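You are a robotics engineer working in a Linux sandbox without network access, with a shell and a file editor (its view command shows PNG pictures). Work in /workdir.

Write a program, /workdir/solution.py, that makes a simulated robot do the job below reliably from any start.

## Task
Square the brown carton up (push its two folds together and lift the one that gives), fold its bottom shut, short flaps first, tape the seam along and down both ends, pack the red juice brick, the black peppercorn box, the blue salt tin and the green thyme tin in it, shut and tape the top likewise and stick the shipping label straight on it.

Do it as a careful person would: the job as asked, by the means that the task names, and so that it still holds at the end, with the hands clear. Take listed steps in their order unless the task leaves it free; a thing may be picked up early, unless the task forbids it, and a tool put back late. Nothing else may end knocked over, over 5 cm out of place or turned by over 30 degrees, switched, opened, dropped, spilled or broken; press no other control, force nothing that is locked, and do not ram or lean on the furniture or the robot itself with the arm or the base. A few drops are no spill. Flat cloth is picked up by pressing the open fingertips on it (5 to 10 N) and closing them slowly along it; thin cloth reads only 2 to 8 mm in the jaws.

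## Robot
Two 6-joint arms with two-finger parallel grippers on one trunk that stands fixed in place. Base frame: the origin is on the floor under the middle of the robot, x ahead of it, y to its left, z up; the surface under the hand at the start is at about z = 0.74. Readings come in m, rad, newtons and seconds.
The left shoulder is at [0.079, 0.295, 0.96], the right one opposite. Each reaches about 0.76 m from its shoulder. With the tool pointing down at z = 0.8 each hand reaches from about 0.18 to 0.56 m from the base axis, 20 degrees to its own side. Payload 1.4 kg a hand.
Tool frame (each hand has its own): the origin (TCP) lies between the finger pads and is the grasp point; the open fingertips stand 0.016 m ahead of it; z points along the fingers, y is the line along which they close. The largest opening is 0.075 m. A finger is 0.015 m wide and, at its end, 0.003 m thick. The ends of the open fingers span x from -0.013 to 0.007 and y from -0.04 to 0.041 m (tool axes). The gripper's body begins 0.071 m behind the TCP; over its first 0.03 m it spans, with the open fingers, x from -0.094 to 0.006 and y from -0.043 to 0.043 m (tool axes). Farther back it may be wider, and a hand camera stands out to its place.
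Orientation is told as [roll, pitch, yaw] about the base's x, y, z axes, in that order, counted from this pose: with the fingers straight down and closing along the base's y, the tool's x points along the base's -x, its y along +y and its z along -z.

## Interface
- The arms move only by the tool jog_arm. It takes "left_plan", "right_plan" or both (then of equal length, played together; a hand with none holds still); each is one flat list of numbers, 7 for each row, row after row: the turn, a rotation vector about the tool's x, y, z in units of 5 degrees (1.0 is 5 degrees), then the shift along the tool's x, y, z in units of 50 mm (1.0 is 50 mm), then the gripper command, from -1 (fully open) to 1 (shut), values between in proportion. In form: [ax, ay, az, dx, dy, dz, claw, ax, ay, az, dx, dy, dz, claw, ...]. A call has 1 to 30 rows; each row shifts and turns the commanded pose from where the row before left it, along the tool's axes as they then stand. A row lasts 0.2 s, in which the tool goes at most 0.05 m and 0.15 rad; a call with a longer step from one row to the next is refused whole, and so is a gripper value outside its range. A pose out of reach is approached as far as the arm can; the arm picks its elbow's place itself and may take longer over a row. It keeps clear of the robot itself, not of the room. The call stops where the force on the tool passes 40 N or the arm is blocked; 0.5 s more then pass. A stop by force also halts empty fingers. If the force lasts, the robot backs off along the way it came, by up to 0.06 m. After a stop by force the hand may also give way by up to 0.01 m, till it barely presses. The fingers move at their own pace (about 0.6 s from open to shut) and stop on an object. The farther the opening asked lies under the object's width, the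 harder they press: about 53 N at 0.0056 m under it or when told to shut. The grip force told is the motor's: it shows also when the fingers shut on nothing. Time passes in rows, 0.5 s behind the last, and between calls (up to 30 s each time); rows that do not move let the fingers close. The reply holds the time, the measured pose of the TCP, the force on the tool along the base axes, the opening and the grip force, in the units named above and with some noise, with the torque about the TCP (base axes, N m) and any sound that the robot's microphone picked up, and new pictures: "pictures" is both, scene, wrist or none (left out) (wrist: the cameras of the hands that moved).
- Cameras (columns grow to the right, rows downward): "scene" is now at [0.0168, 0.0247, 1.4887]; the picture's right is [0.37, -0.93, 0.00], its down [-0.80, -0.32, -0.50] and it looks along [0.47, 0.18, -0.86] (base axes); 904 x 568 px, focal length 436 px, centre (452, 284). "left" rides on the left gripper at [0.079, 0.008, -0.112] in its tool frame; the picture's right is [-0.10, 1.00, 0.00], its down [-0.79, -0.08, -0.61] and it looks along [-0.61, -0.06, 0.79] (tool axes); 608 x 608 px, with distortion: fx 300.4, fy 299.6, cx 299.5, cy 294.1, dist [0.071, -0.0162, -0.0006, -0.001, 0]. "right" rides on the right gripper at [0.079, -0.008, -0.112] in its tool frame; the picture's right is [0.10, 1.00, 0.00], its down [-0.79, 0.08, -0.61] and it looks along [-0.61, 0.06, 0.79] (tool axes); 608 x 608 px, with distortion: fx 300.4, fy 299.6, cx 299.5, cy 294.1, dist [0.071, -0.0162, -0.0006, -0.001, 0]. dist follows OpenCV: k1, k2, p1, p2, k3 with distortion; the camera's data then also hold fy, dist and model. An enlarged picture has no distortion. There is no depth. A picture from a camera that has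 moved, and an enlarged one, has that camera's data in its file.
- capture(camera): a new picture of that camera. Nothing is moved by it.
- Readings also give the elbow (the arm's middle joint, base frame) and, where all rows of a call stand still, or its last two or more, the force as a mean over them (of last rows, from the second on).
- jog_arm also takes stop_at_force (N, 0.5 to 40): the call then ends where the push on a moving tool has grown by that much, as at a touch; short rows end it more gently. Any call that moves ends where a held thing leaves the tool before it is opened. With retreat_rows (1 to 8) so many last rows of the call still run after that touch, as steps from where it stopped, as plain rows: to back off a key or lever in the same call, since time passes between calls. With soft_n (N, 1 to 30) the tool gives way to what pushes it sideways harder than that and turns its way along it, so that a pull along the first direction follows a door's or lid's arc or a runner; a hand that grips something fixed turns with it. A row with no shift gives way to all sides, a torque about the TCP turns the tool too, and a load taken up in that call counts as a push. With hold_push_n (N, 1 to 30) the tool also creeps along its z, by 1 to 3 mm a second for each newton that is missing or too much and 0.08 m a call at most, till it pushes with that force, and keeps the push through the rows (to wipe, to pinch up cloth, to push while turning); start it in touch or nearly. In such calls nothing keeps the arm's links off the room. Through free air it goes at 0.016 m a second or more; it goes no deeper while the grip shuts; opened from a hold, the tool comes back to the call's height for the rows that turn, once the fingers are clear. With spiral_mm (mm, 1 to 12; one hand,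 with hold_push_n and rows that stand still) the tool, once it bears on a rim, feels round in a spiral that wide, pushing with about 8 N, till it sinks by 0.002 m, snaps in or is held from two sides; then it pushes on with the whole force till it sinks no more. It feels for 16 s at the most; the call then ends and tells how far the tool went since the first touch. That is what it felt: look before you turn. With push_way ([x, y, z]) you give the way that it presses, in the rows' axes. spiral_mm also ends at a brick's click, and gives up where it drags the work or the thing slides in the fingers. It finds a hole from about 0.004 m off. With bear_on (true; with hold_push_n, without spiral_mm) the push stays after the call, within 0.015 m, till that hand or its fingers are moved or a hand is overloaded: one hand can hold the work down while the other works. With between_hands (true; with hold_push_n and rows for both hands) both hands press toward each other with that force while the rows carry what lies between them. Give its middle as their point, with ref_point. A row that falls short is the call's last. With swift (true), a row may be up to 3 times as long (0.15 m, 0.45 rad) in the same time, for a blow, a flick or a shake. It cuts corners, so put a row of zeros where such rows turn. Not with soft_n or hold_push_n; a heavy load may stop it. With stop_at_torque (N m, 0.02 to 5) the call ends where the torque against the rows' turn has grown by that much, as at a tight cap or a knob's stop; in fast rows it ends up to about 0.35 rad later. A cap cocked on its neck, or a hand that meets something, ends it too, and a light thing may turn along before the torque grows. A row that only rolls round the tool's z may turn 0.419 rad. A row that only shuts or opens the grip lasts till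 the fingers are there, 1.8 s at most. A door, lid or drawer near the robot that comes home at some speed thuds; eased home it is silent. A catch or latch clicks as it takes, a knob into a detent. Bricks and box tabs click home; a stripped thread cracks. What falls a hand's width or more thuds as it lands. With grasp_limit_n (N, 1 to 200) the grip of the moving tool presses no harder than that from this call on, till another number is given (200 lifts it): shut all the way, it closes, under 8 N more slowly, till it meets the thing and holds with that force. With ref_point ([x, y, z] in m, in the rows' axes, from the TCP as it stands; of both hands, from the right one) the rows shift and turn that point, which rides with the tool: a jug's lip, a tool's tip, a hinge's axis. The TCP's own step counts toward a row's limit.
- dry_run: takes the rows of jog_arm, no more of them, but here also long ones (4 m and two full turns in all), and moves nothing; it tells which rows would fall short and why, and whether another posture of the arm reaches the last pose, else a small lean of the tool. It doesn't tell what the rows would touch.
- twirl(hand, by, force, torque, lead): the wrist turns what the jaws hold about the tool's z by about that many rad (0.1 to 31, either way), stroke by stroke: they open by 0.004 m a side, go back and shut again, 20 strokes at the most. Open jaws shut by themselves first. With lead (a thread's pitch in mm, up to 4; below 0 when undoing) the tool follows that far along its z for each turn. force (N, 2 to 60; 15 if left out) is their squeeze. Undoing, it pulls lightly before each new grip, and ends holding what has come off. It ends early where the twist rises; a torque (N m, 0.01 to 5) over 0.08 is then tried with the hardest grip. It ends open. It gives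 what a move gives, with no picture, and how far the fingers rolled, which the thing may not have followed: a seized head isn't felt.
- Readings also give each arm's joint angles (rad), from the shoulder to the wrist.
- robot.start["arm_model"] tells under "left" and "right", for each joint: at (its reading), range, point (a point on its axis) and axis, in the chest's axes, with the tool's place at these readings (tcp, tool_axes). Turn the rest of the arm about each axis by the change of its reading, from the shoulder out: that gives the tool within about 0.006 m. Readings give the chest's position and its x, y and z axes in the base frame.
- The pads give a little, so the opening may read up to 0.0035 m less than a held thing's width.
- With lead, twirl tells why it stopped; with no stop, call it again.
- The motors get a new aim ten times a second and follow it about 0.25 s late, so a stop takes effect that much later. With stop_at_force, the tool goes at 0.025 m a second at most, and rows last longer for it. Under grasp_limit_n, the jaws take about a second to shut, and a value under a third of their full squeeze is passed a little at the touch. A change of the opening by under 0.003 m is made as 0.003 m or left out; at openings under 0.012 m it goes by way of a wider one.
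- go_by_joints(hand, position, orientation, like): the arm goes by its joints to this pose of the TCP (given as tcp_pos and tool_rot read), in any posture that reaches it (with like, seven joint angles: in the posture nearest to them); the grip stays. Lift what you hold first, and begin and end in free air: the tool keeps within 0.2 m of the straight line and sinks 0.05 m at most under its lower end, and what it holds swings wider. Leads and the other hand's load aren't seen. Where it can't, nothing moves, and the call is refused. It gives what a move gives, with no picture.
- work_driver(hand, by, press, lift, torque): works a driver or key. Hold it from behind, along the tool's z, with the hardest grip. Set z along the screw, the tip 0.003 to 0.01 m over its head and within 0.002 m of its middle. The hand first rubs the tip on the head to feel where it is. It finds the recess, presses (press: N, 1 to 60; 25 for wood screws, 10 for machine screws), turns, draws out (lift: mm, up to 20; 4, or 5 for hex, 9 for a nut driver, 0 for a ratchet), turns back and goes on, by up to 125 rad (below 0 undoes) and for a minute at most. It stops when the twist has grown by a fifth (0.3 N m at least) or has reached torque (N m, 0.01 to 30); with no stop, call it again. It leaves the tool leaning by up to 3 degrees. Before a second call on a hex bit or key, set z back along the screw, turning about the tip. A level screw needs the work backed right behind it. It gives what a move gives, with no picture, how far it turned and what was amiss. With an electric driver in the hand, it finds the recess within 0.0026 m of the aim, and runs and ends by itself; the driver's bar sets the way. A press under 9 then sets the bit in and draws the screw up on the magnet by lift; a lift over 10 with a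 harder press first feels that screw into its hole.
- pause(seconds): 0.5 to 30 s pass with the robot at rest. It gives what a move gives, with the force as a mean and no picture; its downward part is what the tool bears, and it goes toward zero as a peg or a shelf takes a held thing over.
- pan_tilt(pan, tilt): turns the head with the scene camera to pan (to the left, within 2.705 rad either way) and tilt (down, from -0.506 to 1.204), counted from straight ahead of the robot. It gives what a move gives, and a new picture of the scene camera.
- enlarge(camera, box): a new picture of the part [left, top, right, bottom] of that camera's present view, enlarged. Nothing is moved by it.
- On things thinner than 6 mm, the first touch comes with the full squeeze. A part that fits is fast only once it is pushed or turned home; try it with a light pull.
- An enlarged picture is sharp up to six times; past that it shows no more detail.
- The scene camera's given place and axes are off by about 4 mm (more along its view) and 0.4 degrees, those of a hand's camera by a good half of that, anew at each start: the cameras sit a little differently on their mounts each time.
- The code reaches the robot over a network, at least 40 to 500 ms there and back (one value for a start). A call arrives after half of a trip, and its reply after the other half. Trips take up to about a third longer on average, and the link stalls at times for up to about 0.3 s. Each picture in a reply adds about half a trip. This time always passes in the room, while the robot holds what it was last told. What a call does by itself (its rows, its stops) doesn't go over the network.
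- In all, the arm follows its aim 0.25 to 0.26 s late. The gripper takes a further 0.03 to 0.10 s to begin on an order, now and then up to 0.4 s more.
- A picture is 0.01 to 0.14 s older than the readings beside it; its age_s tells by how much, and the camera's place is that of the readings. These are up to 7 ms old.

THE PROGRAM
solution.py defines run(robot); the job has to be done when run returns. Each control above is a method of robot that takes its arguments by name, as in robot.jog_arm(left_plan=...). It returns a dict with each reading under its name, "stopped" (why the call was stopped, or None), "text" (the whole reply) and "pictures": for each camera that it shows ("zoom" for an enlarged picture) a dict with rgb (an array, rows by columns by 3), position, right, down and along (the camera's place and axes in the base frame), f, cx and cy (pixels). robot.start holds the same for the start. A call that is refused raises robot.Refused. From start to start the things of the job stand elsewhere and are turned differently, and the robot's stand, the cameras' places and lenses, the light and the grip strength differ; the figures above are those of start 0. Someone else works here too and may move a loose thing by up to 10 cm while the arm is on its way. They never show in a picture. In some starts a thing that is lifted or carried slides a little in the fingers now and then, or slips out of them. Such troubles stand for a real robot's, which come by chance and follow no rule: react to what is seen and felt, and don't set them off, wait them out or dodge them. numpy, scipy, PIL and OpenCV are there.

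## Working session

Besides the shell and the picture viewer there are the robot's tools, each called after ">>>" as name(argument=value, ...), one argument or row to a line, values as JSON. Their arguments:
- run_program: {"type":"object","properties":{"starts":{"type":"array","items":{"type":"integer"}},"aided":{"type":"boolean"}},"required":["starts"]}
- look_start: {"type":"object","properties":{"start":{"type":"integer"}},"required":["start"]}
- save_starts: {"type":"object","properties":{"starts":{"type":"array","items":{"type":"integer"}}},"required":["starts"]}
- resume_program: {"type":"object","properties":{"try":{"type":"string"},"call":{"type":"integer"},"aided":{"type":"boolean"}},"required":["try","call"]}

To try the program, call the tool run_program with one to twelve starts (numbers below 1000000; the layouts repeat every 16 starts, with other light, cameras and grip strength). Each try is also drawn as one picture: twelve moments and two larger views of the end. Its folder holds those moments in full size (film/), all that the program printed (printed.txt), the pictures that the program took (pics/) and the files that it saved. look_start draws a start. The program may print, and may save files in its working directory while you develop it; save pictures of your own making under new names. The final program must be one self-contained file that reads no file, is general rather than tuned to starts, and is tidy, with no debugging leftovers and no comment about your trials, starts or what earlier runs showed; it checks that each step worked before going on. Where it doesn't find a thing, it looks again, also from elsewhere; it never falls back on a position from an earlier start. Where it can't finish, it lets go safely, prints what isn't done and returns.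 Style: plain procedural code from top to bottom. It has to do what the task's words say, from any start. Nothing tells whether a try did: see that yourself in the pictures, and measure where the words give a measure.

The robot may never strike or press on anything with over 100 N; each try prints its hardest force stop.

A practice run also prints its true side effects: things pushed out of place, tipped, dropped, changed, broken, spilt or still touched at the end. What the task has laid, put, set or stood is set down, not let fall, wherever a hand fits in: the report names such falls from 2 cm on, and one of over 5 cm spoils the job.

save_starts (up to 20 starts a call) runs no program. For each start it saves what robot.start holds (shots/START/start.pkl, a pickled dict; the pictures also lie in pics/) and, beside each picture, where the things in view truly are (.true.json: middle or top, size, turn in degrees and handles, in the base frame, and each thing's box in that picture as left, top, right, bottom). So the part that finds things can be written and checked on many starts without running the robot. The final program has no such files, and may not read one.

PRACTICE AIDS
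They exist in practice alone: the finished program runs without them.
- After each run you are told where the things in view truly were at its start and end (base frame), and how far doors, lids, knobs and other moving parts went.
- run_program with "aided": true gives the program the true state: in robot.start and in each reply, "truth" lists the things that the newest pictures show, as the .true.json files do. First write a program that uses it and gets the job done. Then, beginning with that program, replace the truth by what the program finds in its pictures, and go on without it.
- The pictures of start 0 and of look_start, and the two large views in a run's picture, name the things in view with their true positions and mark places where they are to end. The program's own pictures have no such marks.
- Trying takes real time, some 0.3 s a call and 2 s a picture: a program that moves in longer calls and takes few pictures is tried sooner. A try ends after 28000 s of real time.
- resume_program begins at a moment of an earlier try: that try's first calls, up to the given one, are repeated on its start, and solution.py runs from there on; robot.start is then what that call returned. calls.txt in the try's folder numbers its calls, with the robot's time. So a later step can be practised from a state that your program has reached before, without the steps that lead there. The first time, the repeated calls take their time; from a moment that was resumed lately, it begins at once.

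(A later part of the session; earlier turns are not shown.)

```bash
cd /workdir && ls && wc -l src/* && cat b.sh && cat src/a_arm.py
```

```text
b.sh
cal.pkl
dev.py
dg.sh
dv.py
e1.py
e_.py
ed.py
fl2.py
fl_.py
gun0.py
job1.py
job1_old.py
l.sh
label1.py
last.sh
lg.sh
lib2.py
ll.sh
log.txt
m.sh
marks.pkl
mk.py
mm.sh
mock.py
mont.py
o.py
off.py
old
pack1.py
pics
pr2_.py
pr3_.py
pr_.py
q.sh
r.sh
rl.sh
runs
see1.py
shots
solution.py
sq.sh
src
st1.py
start0
t1.py
t10.py
t11.py
t12.py
t13.py
t14.py
t2.py
t2_.py
t3.py
t4.py
t5.py
t6.py
t7.py
t8.py
t_.py
tab.py
tape1.py
tr.sh
v
x16.py
x17.py
x20.py
x21.py
   308 src/a_arm.py
   134 src/b_see.py
   175 src/c_find.py
   260 src/d_square.py
    67 src/e_gun.py
   207 src/f_fold.py
   102 src/g_tape.py
   143 src/h_pack.py
    51 src/i_label.py
    41 src/j_run.py
    49 src/z_dev.py
  1537 total
# b.sh [last step] [run mark]
L=${1:-99}; [ $# -gt 0 ] && shift; python mk.py src/*.py "$@"; sed -i "s/^LAST = 99/LAST = $L/" solution.py; python -m pyflakes solution.py 2>/dev/null; python -c "import solution"
import itertools
import re
import cv2
import numpy as np
from scipy.spatial.transform import Rotation
HANDS = ('left', 'right')
OTHER = {'left': 'right', 'right': 'left'}
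TABLE = 0.74
D = np.pi / 180
S = {}
class Failed(Exception): pass
def V(*a): return np.array(a, float)
X, Y, Z = np.eye(3)
DOWN = np.diag([-1., 1., -1.])
def norm(v): return np.linalg.norm(v, axis=-1)
def unit(v): return np.asarray(v, float) / norm(v)[..., None]
def expm(w): return cv2.Rodrigues(np.asarray(w, float))[0]
def logm(R): return Rotation.from_matrix(R).as_rotvec()
def rx(a): return expm(X * a)
def ry(a): return expm(Y * a)
def rz(a): return expm(Z * a)
def wrap(a): return (a + np.pi) % (2 * np.pi) - np.pi
def heading(v): return np.arctan2(v[1], v[0])
def level(a): return V(np.cos(a), np.sin(a), 0)
def axes(z, x):
    z = unit(z); x = unit(np.asarray(x, float) - np.dot(x, z) * z)
    return np.column_stack([x, np.cross(z, x), z])
def frame(R, p):
    T = np.eye(4); T[:3, :3] = R; T[:3, 3] = p
    return T
def inv(T): return frame(T[:3, :3].T, -T[:3, :3].T @ T[:3, 3])
def at(T, *p): return np.asarray(p[0] if len(p) == 1 else p, float) @ T[:3, :3].T + T[:3, 3]
def shifted(T, d): return frame(T[:3, :3], T[:3, 3] + d)
def between(a, b, t): return frame(a[:3, :3] @ expm(logm(a[:3, :3].T @ b[:3, :3]) * t), a[:3, 3] + (b[:3, 3] - a[:3, 3]) * t)
# ---- the arms; a pose is the frame of the fingertips
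BASE = {'left': V(0.06, 0.3, 0.96), 'right': V(0.06, -0.3, 0.96)}
UPPER, FORE, FORE_BEND, LINK = 0.264, np.hypot(0.245, 0.06), np.arctan2(0.06, 0.245), 0.074
TCP = V(0, 0, -0.016)
WRIST = V(-0.044, 0, -0.1823)
LOW = V(-2.58, -1.535, 0.035, -1.535, -1.535, -2.059)
HIGH = V(2.58, 2.059, 3.054, 1.535, 1.535, 2.059)
STIFF = V(80, 80, 80, 10, 10, 10)
SAG = 0.12
S['fix'] = {h: np.zeros(24) for h in HANDS}
def dot(a, b): return np.sum(a * b, -1)
def ideal_joints(hand, T):
    T = np.asarray(T); x, z = T[..., :3, 0], T[..., :3, 2]
    w = T[..., :3, 3] + T[..., :3, :3] @ WRIST - BASE[hand]
    turn = np.arctan2(w[..., 1], w[..., 0])
    out = np.stack([np.cos(turn), np.sin(turn), 0 * turn], -1)
    swing = np.arcsin(np.clip(dot(z, np.cross(Z, out)), -1, 1))
    dip = np.arctan2(-z[..., 2], dot(z, out))
    r, h = dot(w, out) - 0.02 - LINK * np.cos(dip), w[..., 2] + LINK * np.sin(dip)
    d = np.hypot(r, h)
    bend = np.arccos(np.clip((d * d - UPPER ** 2 - FORE ** 2) / (2 * UPPER * FORE), -1, 1))
    shoulder = np.arctan2(r, h) - np.arctan2(FORE * np.sin(bend), UPPER + FORE * np.cos(bend))
    x0 = -np.sin(dip)[..., None] * out - np.cos(dip)[..., None] * Z
    q = np.stack([turn, shoulder, bend + FORE_BEND, wrap(dip + np.pi / 2 - shoulder - bend - FORE_BEND), swing, np.arctan2(dot(np.cross(x0, x), z), dot(x0, x))], -1)
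    return q, d
def ideal_links(hand, q):
    q = np.asarray(q, float)[..., None]; c, s = np.cos, np.sin
    out = c(q[..., 0, :]) * X + s(q[..., 0, :]) * Y
    lean = lambda a: s(a) * out + c(a) * Z
    a = q[..., 1, :] + q[..., 2, :]; b = a + q[..., 3, :]
    shoulder = BASE[hand] + 0.02 * out
    elbow = shoulder + UPPER * lean(q[..., 1, :])
    f = elbow + FORE * lean(a - FORE_BEND); w = f + LINK * lean(b)
    z = lean(b) * c(q[..., 4, :]) + np.cross(Z, out) * s(q[..., 4, :]); x0 = lean(b + np.pi / 2)
    x = x0 * c(q[..., 5, :]) + np.cross(z, x0) * s(q[..., 5, :])
    T = np.zeros(q.shape[:-2] + (4, 4)); T[..., 3, 3] = 1
    T[..., :3, :3] = np.stack([x, np.cross(z, x), z], -1); T[..., :3, 3] = w - T[..., :3, :3] @ WRIST
    balls = [shoulder + (elbow - shoulder) * t for t in (0.5, 0.75, 1)] + [f - t * lean(a) for t in (0.22, 0.16, 0.11, 0.055, 0)] + [w - 0.062 * x0, (w + f) / 2 - 0.03 * x0]
    return T, np.stack(balls, -2)
ARM_RADII = V(0.06, 0.06, 0.05, 0.08, 0.045, 0.042, 0.04, 0.044, 0.04, 0.034)
def nudge(x): return frame(expm(x[:3]), x[3:])
def slack(q, fix):
    """How far the joints truly stand from their readings: a fixed part and the sag under the arm's weight."""
    a = q[..., 1] + q[..., 2]; b = a + q[..., 3]
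    wrist = 1.1 * np.sin(b); elbow = wrist + 4.4 * np.sin(a - FORE_BEND)
    load = np.stack([0 * a, elbow + 7.8 * np.sin(q[..., 1]), elbow, wrist, 0.43 * np.cos(b) * np.sin(q[..., 4]), 0 * a], -1)
    return fix[:6] + (SAG + fix[6:12]) * load / STIFF
def seat(hand, fix): return shifted(nudge(fix[12:18]), BASE[hand] - expm(fix[12:15]) @ BASE[hand])
def links(hand, q, fix=None):
    """True poses for joint readings, and the middles of the balls that cover the arm."""
    fix = S['fix'][hand] if fix is None else fix; q = np.asarray(q, float)
    T, arm = ideal_links(hand, q + slack(q, fix)); B = seat(hand, fix)
    return B @ T, at(B, arm)
def fk(hand, q): return links(hand, q)[0]
def ik(hand, T):
    """Joint readings for true poses, and how far (rad) they keep from the arm's limits."""
    q, d = ideal_joints(hand, inv(seat(hand, S['fix'][hand])) @ np.asarray(T)); q = q - slack(q - slack(q, S['fix'][hand]), S['fix'][hand])
    return q, np.minimum(np.minimum(q - LOW, HIGH - q).min(-1), (UPPER + FORE - d) * 10)
FINGER = np.array([(0.002, 0.001, -0.003, 0.003), (-0.008, 0.001, -0.003, 0.003), (0.001, 0.002, -0.016, 0.004), (-0.014, 0.002, -0.016, 0.004), (0, 0.003, -0.031, 0.005), (-0.022, 0.003, -0.031, 0.005),
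                   (-0.002, 0.007, -0.051, 0.008), (-0.02, 0.007, -0.051, 0.008), (-0.038, 0.007, -0.051, 0.008), (-0.058, 0.009, -0.066, 0.01), (-0.006, 0.014, -0.076, 0.014), (-0.04, 0.014, -0.076, 0.014), (-0.078, 0.012, -0.079, 0.013)])
PALM = np.array([(-0.044, 0, -0.182, 0.033), (-0.044, 0, -0.146, 0.031), (0.085, 0, -0.138, 0.02), (0.055, 0, -0.143, 0.013), (0.033, 0, -0.145, 0.012), (0.01, 0, -0.147, 0.012)]
                + [(x, y, -0.103, 0.017) for x in (-0.078, -0.044, -0.01) for y in (-0.028, 0, 0.028)])
def hand_balls(width, held=None):
    one = FINGER + V(0, width / 2, 0, 0)
    return np.vstack([np.stack([one, one * V(1, -1, 1, 1)], 1).reshape(-1, 4), PALM] + ([] if held is None else [held]))
def balls(hand, q, width=None, fix=None):
    T, arm = links(hand, q, fix)
    b = hand_balls(S['width'][hand] if width is None else width, S['held'][hand] if fix is None else None)
    return np.concatenate([b[:, :3] @ np.swapaxes(T[..., :3, :3], -1, -2) + T[..., None, :3, 3], arm], -2), np.r_[b[:, 3], ARM_RADII]
def carry(hand, T, b): S['held'][hand] = None if b is None else np.column_stack([at(T, b[:, :3]), b[:, 3]])
def box(T, *size): return T, V(*size) / 2
def box_gap(b, P):
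    d = np.abs((P - b[0][..., None, :3, 3]) @ b[0][..., :3, :3]) - b[1]
    return norm(np.maximum(d, 0)) + np.minimum(d.max(-1), 0)
# The robot keeps its arms out of this box, as they stand by their readings.
BODY = box(frame(np.eye(3), (0, 0, 0.8)), 0.318, 0.89, 0.19)
AS_READ = np.r_[np.zeros(6), np.full(6, -SAG), np.zeros(12)]
def off_body(hand, q, width=None):
    P, r = balls(hand, q, width, AS_READ)
    return (box_gap(BODY, P) - r).min(-1)
def gap(hand, q, width=None, touch=(), skip=(), tips=16, other=None, carton=None):
    """The least room (m) round the arm. The fingertips may touch the things in touch; those in skip don't count."""
    P, r = balls(hand, q, width); least = np.full(P.shape[:-2], 1.0)
    for name, boxes in {**S['things'], **({'carton': carton} if carton else {})}.items():
        if name in skip: continue
        k = tips if name in touch else 0
        for b in boxes: least = np.minimum(least, (box_gap(b, P[..., k:, :]) - r[k:]).min(-1))
    if 'arm' not in skip:
        O, o = balls(OTHER[hand], np.reshape([joints(OTHER[hand]), S['aim'][OTHER[hand]]] if other is None else other, (-1, 6))); O, o = O.reshape(-1, 3), np.tile(o, len(O))
        d2 = dot(P, P)[..., None] + dot(O, O) - 2 * P @ O.T
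        least = np.minimum(least, (np.sqrt(np.maximum(d2, 0)) - r[:, None] - o).min((-1, -2)) - 0.005)
    n = len(r) - len(ARM_RADII)
    own = norm(P[..., :n, None, :] - P[..., None, n:n + 3, :]) - r[:n, None] - 0.05; shoulders = norm(P[..., :n, None, :] - np.array(list(BASE.values()))) - r[:n, None] - 0.068
    return np.min([least, own.min((-1, -2)), shoulders.min((-1, -2)), off_body(hand, q, width)], 0)
def jacobian(hand, q, point=V(0, 0, 0)):
    T = fk(hand, q + 1e-4 * np.vstack([np.zeros(6), np.eye(6)]))
    p = T[:, :3, 3] + T[:, :3, :3] @ point
    return np.hstack([p[1:] - p[0], logm(T[1:, :3, :3] @ T[0, :3, :3].T)]).T / 1e-4
def give(hand, q, force, point=V(0, 0, 0)):
    """How far the soft joints yield while the hand pushes with this force, short of where the robot deems the arm blocked."""
    J = jacobian(hand, q, point)[:3]; yielded = J.T @ force / STIFF
    return yielded * min(1, 0.1 / (norm(J @ yielded) + 1e-9))
def droop(hand, Q):
    """How far the joints yield under what the hand holds."""
    return np.array([give(hand, q, *S['load'][hand]) if S['load'][hand] else 0 * q for q in Q])
def felt(hand, point=V(0, 0, 0)):
    q = joints(hand)
    return np.linalg.lstsq(jacobian(hand, q, point)[:3].T / STIFF[:, None], S['aim'][hand] - q, rcond=None)[0]
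# ---- calls
def reading(hand):
    r = S['last']; R = Rotation.from_euler('xyz', r[hand + '_tool_rot']).as_matrix() @ DOWN
    return frame(R, r[hand + '_tcp_pos'] - R @ TCP)
def pose(hand): return fk(hand, joints(hand))
def tip(hand): return pose(hand)[:3, 3]
def joints(hand): return ideal_joints(hand, reading(hand))[0]
def opening(hand): return S['last'][hand + '_opening']
def begin(robot):
    S.update(robot=robot, last=robot.start, n=0, heard='', adrift=set(), held={h: None for h in HANDS}, load={h: None for h in HANDS}, taken={h: None for h in HANDS}, rng=np.random.default_rng(0), head=np.zeros(6), at={}, kind={}, taped=np.zeros(2, bool))
    S['mount'] = {h: inv(reading(h)) @ camera_frame(robot.start['pictures'][h]) for h in HANDS if h in robot.start['pictures']}; S['size'] = 904, 568
    S['aim'], S['sent'] = [{h: joints(h) for h in HANDS} for _ in range(2)]
    S['width'] = {h: min(opening(h), 0.075) for h in HANDS}
    S['things'] = {'table': [box(frame(np.eye(3), (0.5, 0, TABLE - 0.1)), 3, 3, 0.2)], 'plate': [box(frame(np.eye(3), (0, 0, 0.87)), 0.314, 0.82, 0.05)],
                   'mast': [box(frame(np.eye(3), (-0.04, 0, 1.25)), 0.08, 0.08, 0.7)]}
def call(name, **kw):
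    S['n'] += 1  # dev
    try: r = getattr(S['robot'], name)(**kw)
    except S['robot'].Refused as error: raise Failed('the robot refuses: %s' % error)
    if 'left_tcp_pos' in r: S['last'] = r
    S['heard'] += ' '.join(re.findall('heard:(.*)', r['text']))
    truth()  # dev
    return r
def note(hand, sent): S['sent'][hand] = sent; S['aim'][hand] = sent - droop(hand, [sent - droop(hand, [sent])[0]])[0]
def play(ways, speed=0.24, widths=None, rest=0, **kw):
    """Send the arms' aims through lists of joint angles of equal length."""
    S['width'].update(widths or {})
    ways = {h: np.vstack([S['sent'][h], np.clip(w + droop(h, w), LOW + V(0, 0, 0.4, 0, 0, 0) + 0.02, HIGH - 0.02)]) for h, w in ways.items()}
    n = len(next(iter(ways.values()))); fine = np.linspace(0, n - 1, 8 * n - 7)
    along = lambda w, t: np.stack([np.interp(t, np.arange(n), c) for c in w.T], -1)
    cost = np.full(len(fine) - 1, 1e-6)
    for h, w in ways.items():
        Q = along(w, fine); T = fk(h, Q)
        turn = norm(logm(np.swapaxes(T[:-1, :3, :3], 1, 2) @ T[1:, :3, :3]))
        cost = np.max([cost, norm(np.diff(T[:, :3, 3] + T[:, :3, :3] @ TCP, axis=0)) / 0.2 / speed, turn / min(0.14, speed * 1.2), np.abs(np.diff(Q, axis=0)).max(1) / 0.2], 0)
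    total = np.r_[0, np.cumsum(cost)]
    times = np.r_[np.interp(np.linspace(0, total[-1], int(np.ceil(total[-1] * 1.03)) + 1), total, fine), [n - 1] * rest]
    ways = {h: along(w, times) for h, w in ways.items()}
    for i in range(0, len(times) - 1, 30):
        plans = {}
        for h, w in ways.items():
            T = ideal_links(h, w[i:i + 31])[0] @ frame(np.eye(3), TCP); step = np.linalg.inv(T[:-1]) @ T[1:]
            claw = np.full(len(step), np.clip(1 - S['width'][h] / 0.0375, -1, 1))
            plans[h + '_plan'] = np.column_stack([logm(step[:, :3, :3]) / (5 * D), step[:, :3, 3] / 0.05, claw]).ravel().tolist()
        r = call('jog_arm', **plans, **kw)
        for h, w in ways.items(): note(h, w[i:i + 31][-1])
        extra = [l for l in r['text'].split('\n') if not l.startswith(('t:', 'left_', 'right_', 'chest', 'head', 'stops so far', 'left joints', 'right joints'))]  # dev
        P('#%d t=%.1f' % (S['n'], r['t']), ' | '.join('%s p=%s F=%s o=%.4f' % (h[0], tip(h), np.round(felt(h), 1), opening(h)) for h in ways), *extra)  # dev
        if r['stopped'] or 'out of reach' in r['text']:
            P('!!', r['stopped'], *[(np.round(w[i], 2), np.round(w[min(i + int(re.search(r'row (\d+)', r['stopped'] or r['text'])[1]), len(w) - 1)], 2), np.round(joints(h), 2), r[h + '_joint angles']) for h, w in ways.items() if r['stopped']])  # dev
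            bearing = {h: [S['aim'][h]] for h in HANDS if h not in ways and norm(felt(h)) > 3}
            row = min(i + int(re.search(r'row (\d+)', r['stopped'] or r['text'])[1]), len(times) - 1)
            for h in HANDS if r['stopped'] else ways: note(h, joints(h) if r['stopped'] else ways[h][row - ("robot's body" in r['text'])]); S['adrift'].add(h)
            P('   ft', *[S['last'][h + '_ft_force'] for h in HANDS])  # dev
            if 'left the tool' in r['text'] and all(S['held'][h] is None for h in ways):
                if bearing: play(bearing)
                return play({h: w[row:] for h, w in ways.items()}, speed, **kw)
            short = re.search(r'short by ([\d.]+) m and ([\d.]+) rad', r['text'])
            if r['stopped'] or not short or float(short[1]) > 0.01 or float(short[2]) > 0.15: raise Failed(r['stopped'] or 'out of reach')
            return play({h: w[row + 1:] for h, w in ways.items()}, speed, **kw) if row + 1 < len(times) else r
    return r
def line(hand, poses, start=None, step=0.012):
    """Joint angles along straight lines through the poses."""
    way, a = [], fk(hand, S['aim'][hand]) if start is None else start
    for b in poses:
        n = int(max(norm(b[:3, 3] - a[:3, 3]) / step, norm(logm(a[:3, :3].T @ b[:3, :3])) / 0.08)) + 1
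        way += [between(a, b, (k + 1) / n) for k in range(n)]; a = b
    q, m = ik(hand, way)
    if m.min() < 0: P('UNREACHABLE', hand, q[m.argmin()], m.min())  # dev
    return q
def go(hand, *poses, speed=0.1, width=None, **kw):
    return play({hand: line(hand, poses)}, speed, None if width is None else {hand: width}, **kw)
def jaws(hand, width, **kw): return play({hand: [S['aim'][hand]]}, widths={hand: width}, **kw)
def bear(hand, T, force=0 * Z, point=0 * Z):
    """The aims with which the hand stands at these poses while it pushes with these forces, or with less where the aims would lie in the robot's body."""
    q = ik(hand, np.reshape(T, (-1, 4, 4)))[0]; aims = [a + np.outer(np.linspace(1, 0.4, 7), give(hand, a, f, point)) for a, f in zip(q, np.broadcast_to(force, (len(q), 3)))]
    return [Q[np.minimum(off_body(hand, Q), 0.004).argmax()] for Q in aims]
def push(hand, T, force, speed=0.06, point=0 * Z, **kw): return play({hand: bear(hand, T, force, point)}, speed, **kw)
def servo(hand, T, times=2, speed=0.06, limit=15):
    """Go to a pose, making up for what the joints lag, with no more than this force."""
    goal = ik(hand, T)[0]; off = S['aim'][hand] - joints(hand)
    for i in range(times):
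        if i: off = S['aim'][hand] - goal + 0.9 * (goal - joints(hand))
        force = norm(np.linalg.lstsq(jacobian(hand, goal)[:3].T / STIFF[:, None], off, rcond=None)[0])
        play({hand: [goal + off * min(1, limit / (force + 1e-9))]}, speed)
def route(hand, a, b, room=0.025, **kw):
    """A free way through joint space from a to b; near its ends it may be as tight as they are."""
    ends = gap(hand, np.array([a, b]), **kw); rng = S['rng']
    def free(u, v):
        Q = np.linspace(u, v, int(np.abs(u - v).max() / 0.04) + 2)
        need = np.minimum(room, np.minimum(ends[0] - 0.002 + 0.05 * norm(Q - a), ends[1] - 0.002 + 0.05 * norm(Q - b)))
        return (gap(hand, Q, **kw) >= need).all()
    if free(a, b): return [b]
    trees = [[(a, None)], [(b, None)]]
    def trace(node): return [] if node is None else trace(node[1]) + [node[0]]
    for k in range(1200):
        one, two = trees[k % 2], trees[1 - k % 2]
        goal = np.clip(a + (b - a) * rng.random() + rng.normal(size=6) * rng.choice([0.2, 0.5, 1.0]) + V(0, -0.2, 0, 0, 0, 0), LOW + V(0.1, 0.8, 0.7, 0.1, 0.3, 0.1), HIGH - V(0.1, 0.1, 0.3, 0.1, 0.3, 0.1))
        near = min(one, key=lambda n: norm(n[0] - goal)); q = near[0] + (goal - near[0]) * min(1, 0.5 / norm(goal - near[0]))
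        if not free(near[0], q): continue
        one.append((q, near)); meet = min(two, key=lambda n: norm(n[0] - q))
        if free(q, meet[0]):
            way = trace(one[-1]) + trace(meet)[::-1]; way = way[::-1] if k % 2 else way
            for _ in range(30):
                way = [p for u, v in zip(way, way[1:]) for p in ([u, (u + v) / 2] if len(way) < 6 else [u])] + [b]
                i, j = sorted(rng.choice(len(way), 2, replace=False))
                if j > i + 1 and free(way[i], way[j]): way = way[:i + 1] + way[j:]
            return way[1:]
    if room > 0.005: return route(hand, a, b, room / 2.5, **kw)
    P('TROUBLE route', np.round(a, 2), np.round(b, 2), ends, why(hand, fk(hand, np.array([a, b])), 0.02, **kw), [f.name for f in __import__('traceback').extract_stack()[-5:-2]])  # dev
    raise Failed('no free way for the %s hand' % hand)
def travel(hand, goal, width=None, speed=0.24, **kw):
    q = ik(hand, goal)[0] if np.ndim(goal) == 2 else goal
    wide = max(S['width'][hand], width or 0) if width is None or norm(q - S['aim'][hand]) < 0.8 else width
    play({hand: route(hand, S['aim'][hand], q, width=wide, **kw)}, speed, None if width is None else {hand: width})
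    if hand in S['adrift']: settle(hand, S['sent'][hand]); S['adrift'].remove(hand)
def settle(hand, q):
    """Tell the robot outright where the hand is to stand, as rows only say how it moves."""
    T = ideal_links(hand, q)[0]; turn = Rotation.from_matrix(T[:3, :3] @ DOWN).as_euler('xyz')
    call('go_by_joints', hand=hand, position=at(T, TCP).tolist(), orientation=turn.tolist(), like=list(S['last'][hand + '_joint angles'])); note(hand, q)
    P('sync', hand, np.round(felt(hand), 1), S['last']['t'], S['last']['text'][:150])  # dev
def ways(make, *ranges):
    """The lists of poses that make gives for all settings, and a small price for those that come later in their ranges."""
    index = list(itertools.product(*[range(len(r)) for r in ranges]))
    WHICH.append([[r[i] for r, i in zip(ranges, k)] for k in index])  # dev
    return np.array([make(*[r[i] for r, i in zip(ranges, k)]) for k in index]), np.sum(index, 1) * 3e-4, WHICH[-1]
def pick(hand, T, options, enough=0.02, **kw):
    """The best of these ways, laid into the frame T, and its room and reach as a share of enough."""
    poses = T @ options[0]; q, m = ik(hand, poses)
    score = np.minimum(m.min(1) * 0.1, (1.5 - np.abs(np.diff(q, axis=1)).max((1, 2), initial=0)) * 0.1); ok = score > 0
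    if ok.any(): score[ok] = np.minimum(score[ok], gap(hand, q[ok], **kw).min(1))
    score = np.minimum(score, enough) - ~ok; k = (score - options[1]).argmax()
    if not S.get('quiet'): P('  chose', hand, options[2][k], round(score[k], 4), why(hand, poses[k], enough, **kw))  # dev
    return poses[k], score[k] / enough
def aim_axes(lean, toward, camera):
    """Fingers tilted by lean from straight down toward a heading, with the camera on the side of another heading."""
    return expm(level(toward - np.pi / 2) * lean) @ rz(camera + np.pi) @ DOWN
def tool(lean, toward, camera, *p):
    """A pose with the fingers tilted from straight down toward a heading, and the camera so far round from that heading, in degrees."""
    return frame(aim_axes(lean * D, toward * D, (toward + camera) * D), p[0] if len(p) == 1 else p)
def place(x, y, turn): return frame(rz(turn), V(x, y, TABLE))
CORNERS = np.array(list(itertools.product((-1, 1), repeat=3)), float)
GRID = np.array(list(itertools.product(np.linspace(-1, 1, 7), np.linspace(-1, 1, 5), [0])))
def clearance(boxes, own='carton'):
    """The least room between these boards and the other things."""
    P = np.vstack([at(T, GRID * half) for T, half in boxes])
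    others = [b for name, group in S['things'].items() if name != own for b in group[name == 'table':]]
    O = np.vstack([at(T, CORNERS * half) for T, half in others])
    return min([box_gap(b, P).min() for b in others] + [box_gap(b, O).min() for b in boxes])
def inside(P):
    """How far these points keep from the table's edges."""
    return (TOP[1][:2] - np.abs(at(inv(S['at']['table']), P)[..., :2])).min()
def search(rate, choices, prices):
    """The choice with the best rating less its price; a rating is 1 at most."""
    best = -np.inf, None
    quiet = S.get('quiet'); S['quiet'] = True  # dev
    for k in np.argsort(prices):
        if 1 - prices[k] <= best[0]: break
        worst = 1
        for r in rate(choices[k]):
            worst = min(worst, r)
            if worst - prices[k] <= best[0]: break
        else: best = worst - prices[k], choices[k], worst
    S['quiet'] = quiet  # dev
    if not quiet: P('  search', np.round(best[2], 2), 'price %.2f' % (best[2] - best[0]))  # dev
    return best[1:]
```

```bash
cd /workdir && cat src/g_tape.py src/j_run.py src/z_dev.py
```

```text
# ---- taping
END = LENGTH / 2 + BOARD
def seam(K):
    """The frame on the middle of the upper seam: x along it toward the robot, z up."""
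    return frame(rz(heading(-np.sign(K[0, 0]) * K[:3, 0])), K[:3, 3] + (HEIGHT / 2 + BOARD) * Z)
def gun_pose(p, tilt):
    """The hand's pose in the seam's frame, with the gun's roller at this place and its handle tilted forward."""
    R = ry(tilt * D) @ np.column_stack([-Z, -X, Y])
    return frame(R, p - R @ ROLLER) @ (S['grip'] if S['held']['right'] is not None else GRIPS[0])
def roller(H): return at(inv(H) @ pose('right') @ inv(S['grip']), ROLLER)
def press_roller(H, p, tilt, force, hold):
    """Bring the roller to this place with this force, while the left hand holds the carton against it; gives the force still wanting."""
    F = H[:3, :3] @ force; point = at(inv(S['grip']), ROLLER); aims = {'right': bear('right', H @ gun_pose(p, tilt), F, point)}
    if hold is not None: aims['left'] = bear('left', hold, -0.8 * F * V(1, 1, 0) - 16 * Z)
    r = play(aims, 0.05)
    P('  roller', np.round(roller(H), 3), np.round(p, 3), round(tilt), np.round(force, 1), np.round(H[:3, :3].T @ felt('right', point), 1), 'L', np.round(at(inv(H), tip('left')), 3), re.findall('heard.*', r['text'])); show()  # dev
def wanting(H, error):
    """The force that moves the roller by this much."""
    J = H[:3, :3].T @ jacobian('right', joints('right'), at(inv(S['grip']), ROLLER))[:3]
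    return np.linalg.solve(J / STIFF @ J.T, error)
def roll(H, press, step, goal, tilt, hold):
    """Roll along a face of the carton in steps with this force on it, keeping to the seam's line, till the roller has come as far as goal."""
    start = roller(H); way, into = unit(step), unit(press); force = press + V(0.7, 0, 2) * way; free = 1 - np.abs(into); lefts = [1, 1, 1]
    for _ in range(30):
        left = goal - dot(roller(H), way); lefts.append(left)
        if left < (0.003 if left < lefts[-4] - 0.002 else 0.015) or 'snap' in S['heard']: return
        p = roller(H) * V(1, 0, 1) + way * min(left, norm(step)); press_roller(H, p, tilt(p), force, hold)
        if dot(roller(H) - start, into) > 0.02: raise Failed('the roller has run off the carton')
        force = press + free * np.clip(force + V(0.6, 0.4, 0.6) * wanting(H, free * (p - roller(H))), V(-3, -2, -5), V(3, 2, 5))
    raise Failed('the roller is stuck')
def hover(H, p, tilt, hold, near):
    """Bring the roller to this place through the air."""
    force = 0 * Z
    for _ in range(5):
        press_roller(H, p, tilt, force, hold)
        if (np.abs(p - roller(H)) < near).all(): return force
        force = force + 0.8 * wanting(H, p - roller(H))
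    return force
def taping_ways(K, flaps):
    """The right hand's way with the gun, and the left hand's holds on the near end and on the far end of the seam."""
    H = seam(K); carton = panels(K, S['skew'], turned(flaps, upper_end(K), dict.fromkeys(range(4), 90 * D))); held = S['held']['right']; r = END + 0.012
    way = [gun_pose(V(x, 0, z), tilt) for x, z, tilt in ((-r - 0.035, -0.047, 3), (-r, 0.022, 3), (0.06 - r, 0.012, 3), (0, 0.012, 20), (r, 0.012, 52), (r, -0.055, 52), (r, -0.055, 25), (r + 0.03, 0.045, 25))]
    if held is None: carry('right', inv(GRIPS[0]), GUN_BALLS)
    rated = [pick('right', H, ways(lambda: way), 0.012, width=0.022, skip=['carton', 'arm'])]; Q = ik('right', H @ np.array(way))[0]
    for other, rise, places, sides, towards in ((Q[:3], 0.07, (0.07, 0.08, 0.06), [0], [180]), (Q[4:7], 0.035, (-0.04, -0.07, -0.01, 0.02), (0, -0.018, -0.036), range(60, 241, 30))):
        options = ways(lambda x, y, lean, toward, camera: [tool(lean, toward, camera, x, y, z) for z in (rise, 0)], places, sides, (20, 12), towards, (180, 0))
        rated.append(pick('left', H, options, 0.015, width=0.06, touch=['carton'], other=other, carton=carton))
    S['held']['right'] = held
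    return rated
def hold_long_flaps(H, hold):
    """Catch both long flaps with the left hand's open fingers, and press them shut."""
    K = S['K']; end = upper_end(K); first = np.clip(S['flaps'][end, [0, 2]].min(), 35 * D, 70 * D)
    on_both = lambda angle, width, more=0: shifted(hold, ((WIDTH - width) / 2 / np.tan(angle) + more) * Z)
    travel('left', on_both(first, 0.075, 0.035), 0.075); servo('left', on_both(first, 0.075, 0.022))
    for a, width, force in ((first, 0.075, 2), ((first + 70 * D) / 2, 0.064, 6), (72 * D, 0.05, 10), (90 * D, 0.044, 16)):
        push('left', on_both(a, width), -force * Z, widths={'left': width})
        loc(H, round(a / D))  # dev
    if at(inv(H), tip('left'))[2] > 0.008: raise Failed('the long flaps do not shut')
    set_carton(K, S['skew'], turned(S['flaps'], end, dict.fromkeys(range(4), 90 * D)))
def lift_off(hand, T, away=0.05 * Z): push(hand, T, 0 * Z, 0.1); go(hand, shifted(T, away))
def tape():
    """Roll the gun up the far wall, along the seam and down the near wall, and cut the tape."""
    H = seam(S['K']); A = H[:3, :3]; _, ((_, hold), _), ((above, far_hold), _) = best(*taping_ways(S['K'], S['flaps']))
    hold_long_flaps(H, hold); p = V(-END - 0.012, 0, -0.047); upright = lambda p: 3
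    travel('right', H @ gun_pose(p - 0.035 * X, 3), speed=0.15); servo('right', H @ gun_pose(p - 0.012 * X, 3))
    press_roller(H, p, 3, 6 * X, hold); S['heard'] = ''; roll(H, 6 * X, 0.008 * Z, -0.014, upright, hold); far = roller(H)[0]; near = far + 2 * END + 0.022; started = 'rip' in S['heard']
    press_roller(H, roller(H), 3, 0.5 * X + 1.5 * Z, hold); hover(H, V(far, 0, 0.022), 3, hold, V(0.02, 0.02, 0.005))
    force = hover(H, V(far + 0.022, 0, 0.02), 3, hold, V(0.005, 0.006, 0.01)); press_roller(H, V(far + 0.022, 0, 0.011), 3, force * X - 6 * Z, hold)
    if not started: raise Failed('the tape does not take')
    if roller(H)[2] < -0.003: raise Failed('the roller has missed the top')
    roll(H, -6 * Z, 0.014 * X, far + 0.06, upright, hold); press_roller(H, roller(H), 3, -8 * Z, None); lift_off('left', hold, A @ V(0.02, 0, 0.06)); park('left')
    roll(H, -6 * Z, 0.014 * X, near - 0.028, lambda p: np.interp(p[0], (-0.04, END - 0.02), (3, 52)), None); top = roller(H)[2]
    if 'snap' in S['heard']: raise Failed('the tape has torn')
    hold = far_hold; travel('left', above, 0.05); go('left', hold); push('left', hold, -16 * Z)
    hover(H, V(near, 0, top), 52, hold, V(0.004, 0.01, 0.01)); hover(H, V(near, 0, top - 0.026), 52, hold, V(0.008, 0.005, 0.005))
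    rips = S['heard'].count('rip')
    for force in (6, 7.5, 9):
        press_roller(H, V(near - 0.004, 0, top - 0.026), 52, -force * X, hold)
        if S['heard'].count('rip') > rips: break
    roll(H, -force * X, -0.009 * Z, 0.063 - top, lambda p: 52, hold); p = roller(H)
    P(S['heard'])  # dev
    whole = p[2] < top - 0.045 and S['heard'].count('rip') > rips
    for tilt in (52, 44, 36, 29, 22):
        if tilt < 52: press_roller(H, p, tilt, -4 * X, hold)
        if 'snap' in S['heard']: break
    S['whole'] = whole; press_roller(H, p + 0.03 * X, tilt, 0 * X, hold); lift_off('left', hold, (above - hold)[:3, 3]); attempt(park, 'left'); go('right', H @ gun_pose(p + V(0.03, 0, 0.1), tilt))
    if not whole: raise Failed('the tape has not run from end to end')
def tape_shows(depths=(0.022, 0.032)):
    """Whether tape shows all along the upper seam, and so far down the near wall."""
    H = seam(S['K']); pic = close_up(H[:3, 3], 0.16); line = [(x, 0) for x in np.linspace(-0.09, 0.09, 7)] + [(END, -z) for z in depths]
    across = sample(cv2.GaussianBlur(tone(pic, 'tape'), (0, 0), 2), pixel(pic, at(H, np.array([[(x, y, z) for y in (-0.008, 0.008, -0.042, 0.042)] for x, z in line]))))
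    P('  tape shows', np.round((across[:, :2].mean(1) - across[:, 2:].mean(1)) * 100).astype(int))  # dev
    return (across[:, :2].mean(1) - across[:, 2:].mean(1)).min() > 0.02
def tape_seam():
    """Take the gun from its place, tape the upper seam, and put the gun back."""
    end = upper_end(S['K']); S['whole'] = False
    def run_tape():
        shut_long_flaps(); best(*taping_ways(S['K'], S['flaps'])); locate('gun')
        if gun_reach(GRIPS[0], S['at']['gun']) < 0.6: move_gun(gun_spot(lambda: [clearance(S['things']['carton']) / 0.1], -2))
        take_gun(GRIPS[0]); tape(); park('left'); put_back('right')
    work(run_tape, lambda: measure(1, long_flaps(end, 8)) and S['whole'] and tape_shows())
    S['taped'][end] = True; set_carton(S['K'], S['skew'], turned(S['flaps'], end, dict.fromkeys(range(4), 90 * D)))
# ---- the job
def work_rating(K):
    """How well the upper end can be folded and taped with the carton in this frame."""
    end = upper_end(K); left, right = sides(K, (0, 2)); flaps = turned(S['flaps'], end, {left: -47 * D, ends(K)[0]: -52 * D * end})
    creased = turned(flaps, end, {1: 48 * D, 3: 48 * D}); locked = turned(flaps, end, {1: 86 * D, 3: 86 * D, left: 44 * D})
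    if end: yield clearance(panels(K, S['skew'], turned(flaps, end, {left: -85 * D}))) / 0.05
    yield from (way[1] for way in taping_ways(K, locked))
    yield from (way[1] + 0.3 for way in [*[crease_way('right', K, flaps, i) for i in (1, 3)], *locking_ways(K, creased), *long_flap_ways(K, locked, right)])
def stand(end):
    """Stand the carton where the hands can work on it, with this end up."""
    spots = np.array(list(itertools.product(V(0.405, 0.42, 0.435) + 0.015 * end, np.arange(-0.085 + 0.04 * end, 0.06, 0.02), (160, 155, 165) + (-20, -25, -15) * end)))
    prices = 3 * norm(spots[:, :2] - V(0.42 + 0.015 * end, -0.045)) + np.abs(spots[:, 2] % 180 - 160) / 150
    def rate(K):
        yield carton_path(S['K'], K)[1]
        yield from work_rating(K)
        yield max(way[1] for way in carry_ways(K, end)) + 0.1
    S['spot'] = make_room(rate, [standing(x, y, turn * D, end) for x, y, turn in spots], prices)[0]; bring(S['spot'])
def turn_over():
    def tipped():
        measure(1, 6); K = S['K']
        if K[2, 2] < -0.7 and not tape_shows(()): set_carton(resting(K @ frame(ry(np.pi), 0 * Z), S['skew'], S['flaps']), S['skew'], S['flaps']); measure(1, 6)
        return S['K'][2, 2] > -0.7
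    persist(tip_over, tipped)
    mark('tipped')  # dev
    stand(1)
STEPS = [('finding the things', survey), ('making room', lambda: (clear_items(), clear_gun())), ('squaring the carton up', square_up), ('standing it bottom up', lambda: stand(0)),
         ('folding the bottom', shut_end), ('taping the bottom', tape_seam), ('turning the carton over', turn_over), ('packing', pack), ('folding the top', shut_end), ('taping the top', tape_seam),
         ('sticking the label on', stick_label), ('putting the gun back', lambda: move_gun(S['home']['gun']))]
def run(robot):
    begin(robot)
    first = restore()  # dev
    for k, (name, step) in enumerate(STEPS):
        if k < first or k > LAST: continue  # dev
        S['step'] = k; P('BEGIN', name, S['n'], round(S['last']['t']))  # dev
        trouble = attempt(step)
        if trouble:
            let_go(); attempt(park); print('Stopped, as %s. Not done: %s.' % (trouble, ', '.join(name for name, _ in STEPS[k:])))
            P('FAILED', name, trouble)  # dev
            return
        S['step'] = k + 1; mark('s%d' % (k + 1))  # dev
    P('DONE')  # dev
# ---- practice only
WHICH = []
def why(hand, poses, enough, skip=(), force=None, **kw):
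    q, m = ik(hand, np.array(poses)); names = list(S['things']) + ['arm']; out = {'reach': (round(m.min(), 2), int(m.argmin()), np.round(q[m.argmin()], 1).tolist())} if m.min() < enough * 10 else {}
    base = gap(hand, q, skip=names, **kw)
    for n in names + ['self']:
        g = gap(hand, q, skip=[k for k in names if k != n or k in skip], **kw); g = g if n == 'self' else np.where(g < base, g, 1)
        if g.min() < enough: out[n] = (round(g.min(), 3), int(g.argmin()))
    return str(out).replace('np.float64', '')
TR = {}
def truth():
    T = {t['name'].replace('brown carton ', ''): t for t in S['last'].get('truth', [])}; TR.update(T)
    return T
def show(tag=''):
    T = truth(); c = T.get('brown carton')
    P('   T', tag, (c['centre'], c['yaw'], c['tilt']) if c else None, ' '.join('%s:%.0f' % (''.join(w[0] for w in n.split()), t['now']) for n, t in sorted(T.items()) if abs(t.get('now', 0)) > 2 and n not in ('back wall',)))
def true_frame(name): return frame(rz(TR[name]['yaw'] * D), TR[name]['centre'])
MARKS = {}
def mark(name):
    MARKS[name] = pickle.dumps(({k: v for k, v in S.items() if k not in ('robot', 'last')}, TR)); P('MARK', name, S['n'])
    pickle.dump(MARKS, open('marks.pkl', 'wb'))
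def restore():
    import base64, zlib
    truth()
    if 'STATE' not in globals(): return 0
    s, t = pickle.loads(zlib.decompress(base64.b64decode(STATE[1]))); S.update(s); TR.update(t); S['sent'] = s.get('sent', dict(s['aim'])); S['taped'] = s['taped'] if np.ndim(s.get('taped')) else np.array([s['step'] > 5, s['step'] > 9])
    return S['step']
LAST = 99
import pickle
np.set_printoptions(suppress=True, precision=4, linewidth=200)
LOG = []
def P(*a):
    if not LOG: LOG.append(open('log.txt', 'w'))
    print(*a, file=LOG[0], flush=True)
def loc(C,tag):
    show(tag);P('      ',*['%s %s %s'%(h[0],np.round(at(inv(C),tip(h)),3),np.round(C[:3,:3].T@felt(h),1)) for h in HANDS])
def draw(pic,solids,name):
    im=np.ascontiguousarray(pic['rgb'].astype(np.uint8)[:,:,::-1]);im[pic['hidden']>0,0]=140
    for group in solids:
        for u in outline(pic,group)[3]: cv2.circle(im,tuple(int(a) for a in u),1,(255,255,0),-1)
    cv2.imwrite(name,im)
def report(tag,pic=None):
    T,h=S['things']['carton'][0];c=truth().get('brown carton')
    P('  ==',tag,'front wall err',c and np.round((T[:3,3]-c['centre'])*1e3),'K',np.round(S['K'][:3,3],3),'long axis %.1f skew %.1f'%(heading(S['K'][:3,0])/D,S['skew']/D),np.round(S['flaps']/D).astype(int).tolist());show()
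    if pic is not None: draw(pic,[solids(S['things']['carton'])],'fit_%03d.jpg'%S['n'])
def versus(name,T,tag=''):
    t=TR.get({'gun': 'red tape gun', 'label': 'shipping label', 'carton': 'brown carton'}.get(name, name))
    e=t and wrap(heading(T[:3,0])-t['yaw']*D-np.pi/2*(name in ('label','carton')))
    P('  at',name.split()[0],tag,np.round(T[:3,3],3),round(heading(T[:3,0])/D),*(('err',np.round((T[:3,3]-t['centre'])*1e3).astype(int),0 if 'tin' in name else round((wrap(2*e)/2 if name in ITEMS else e)/D,1)) if t else ()))
```

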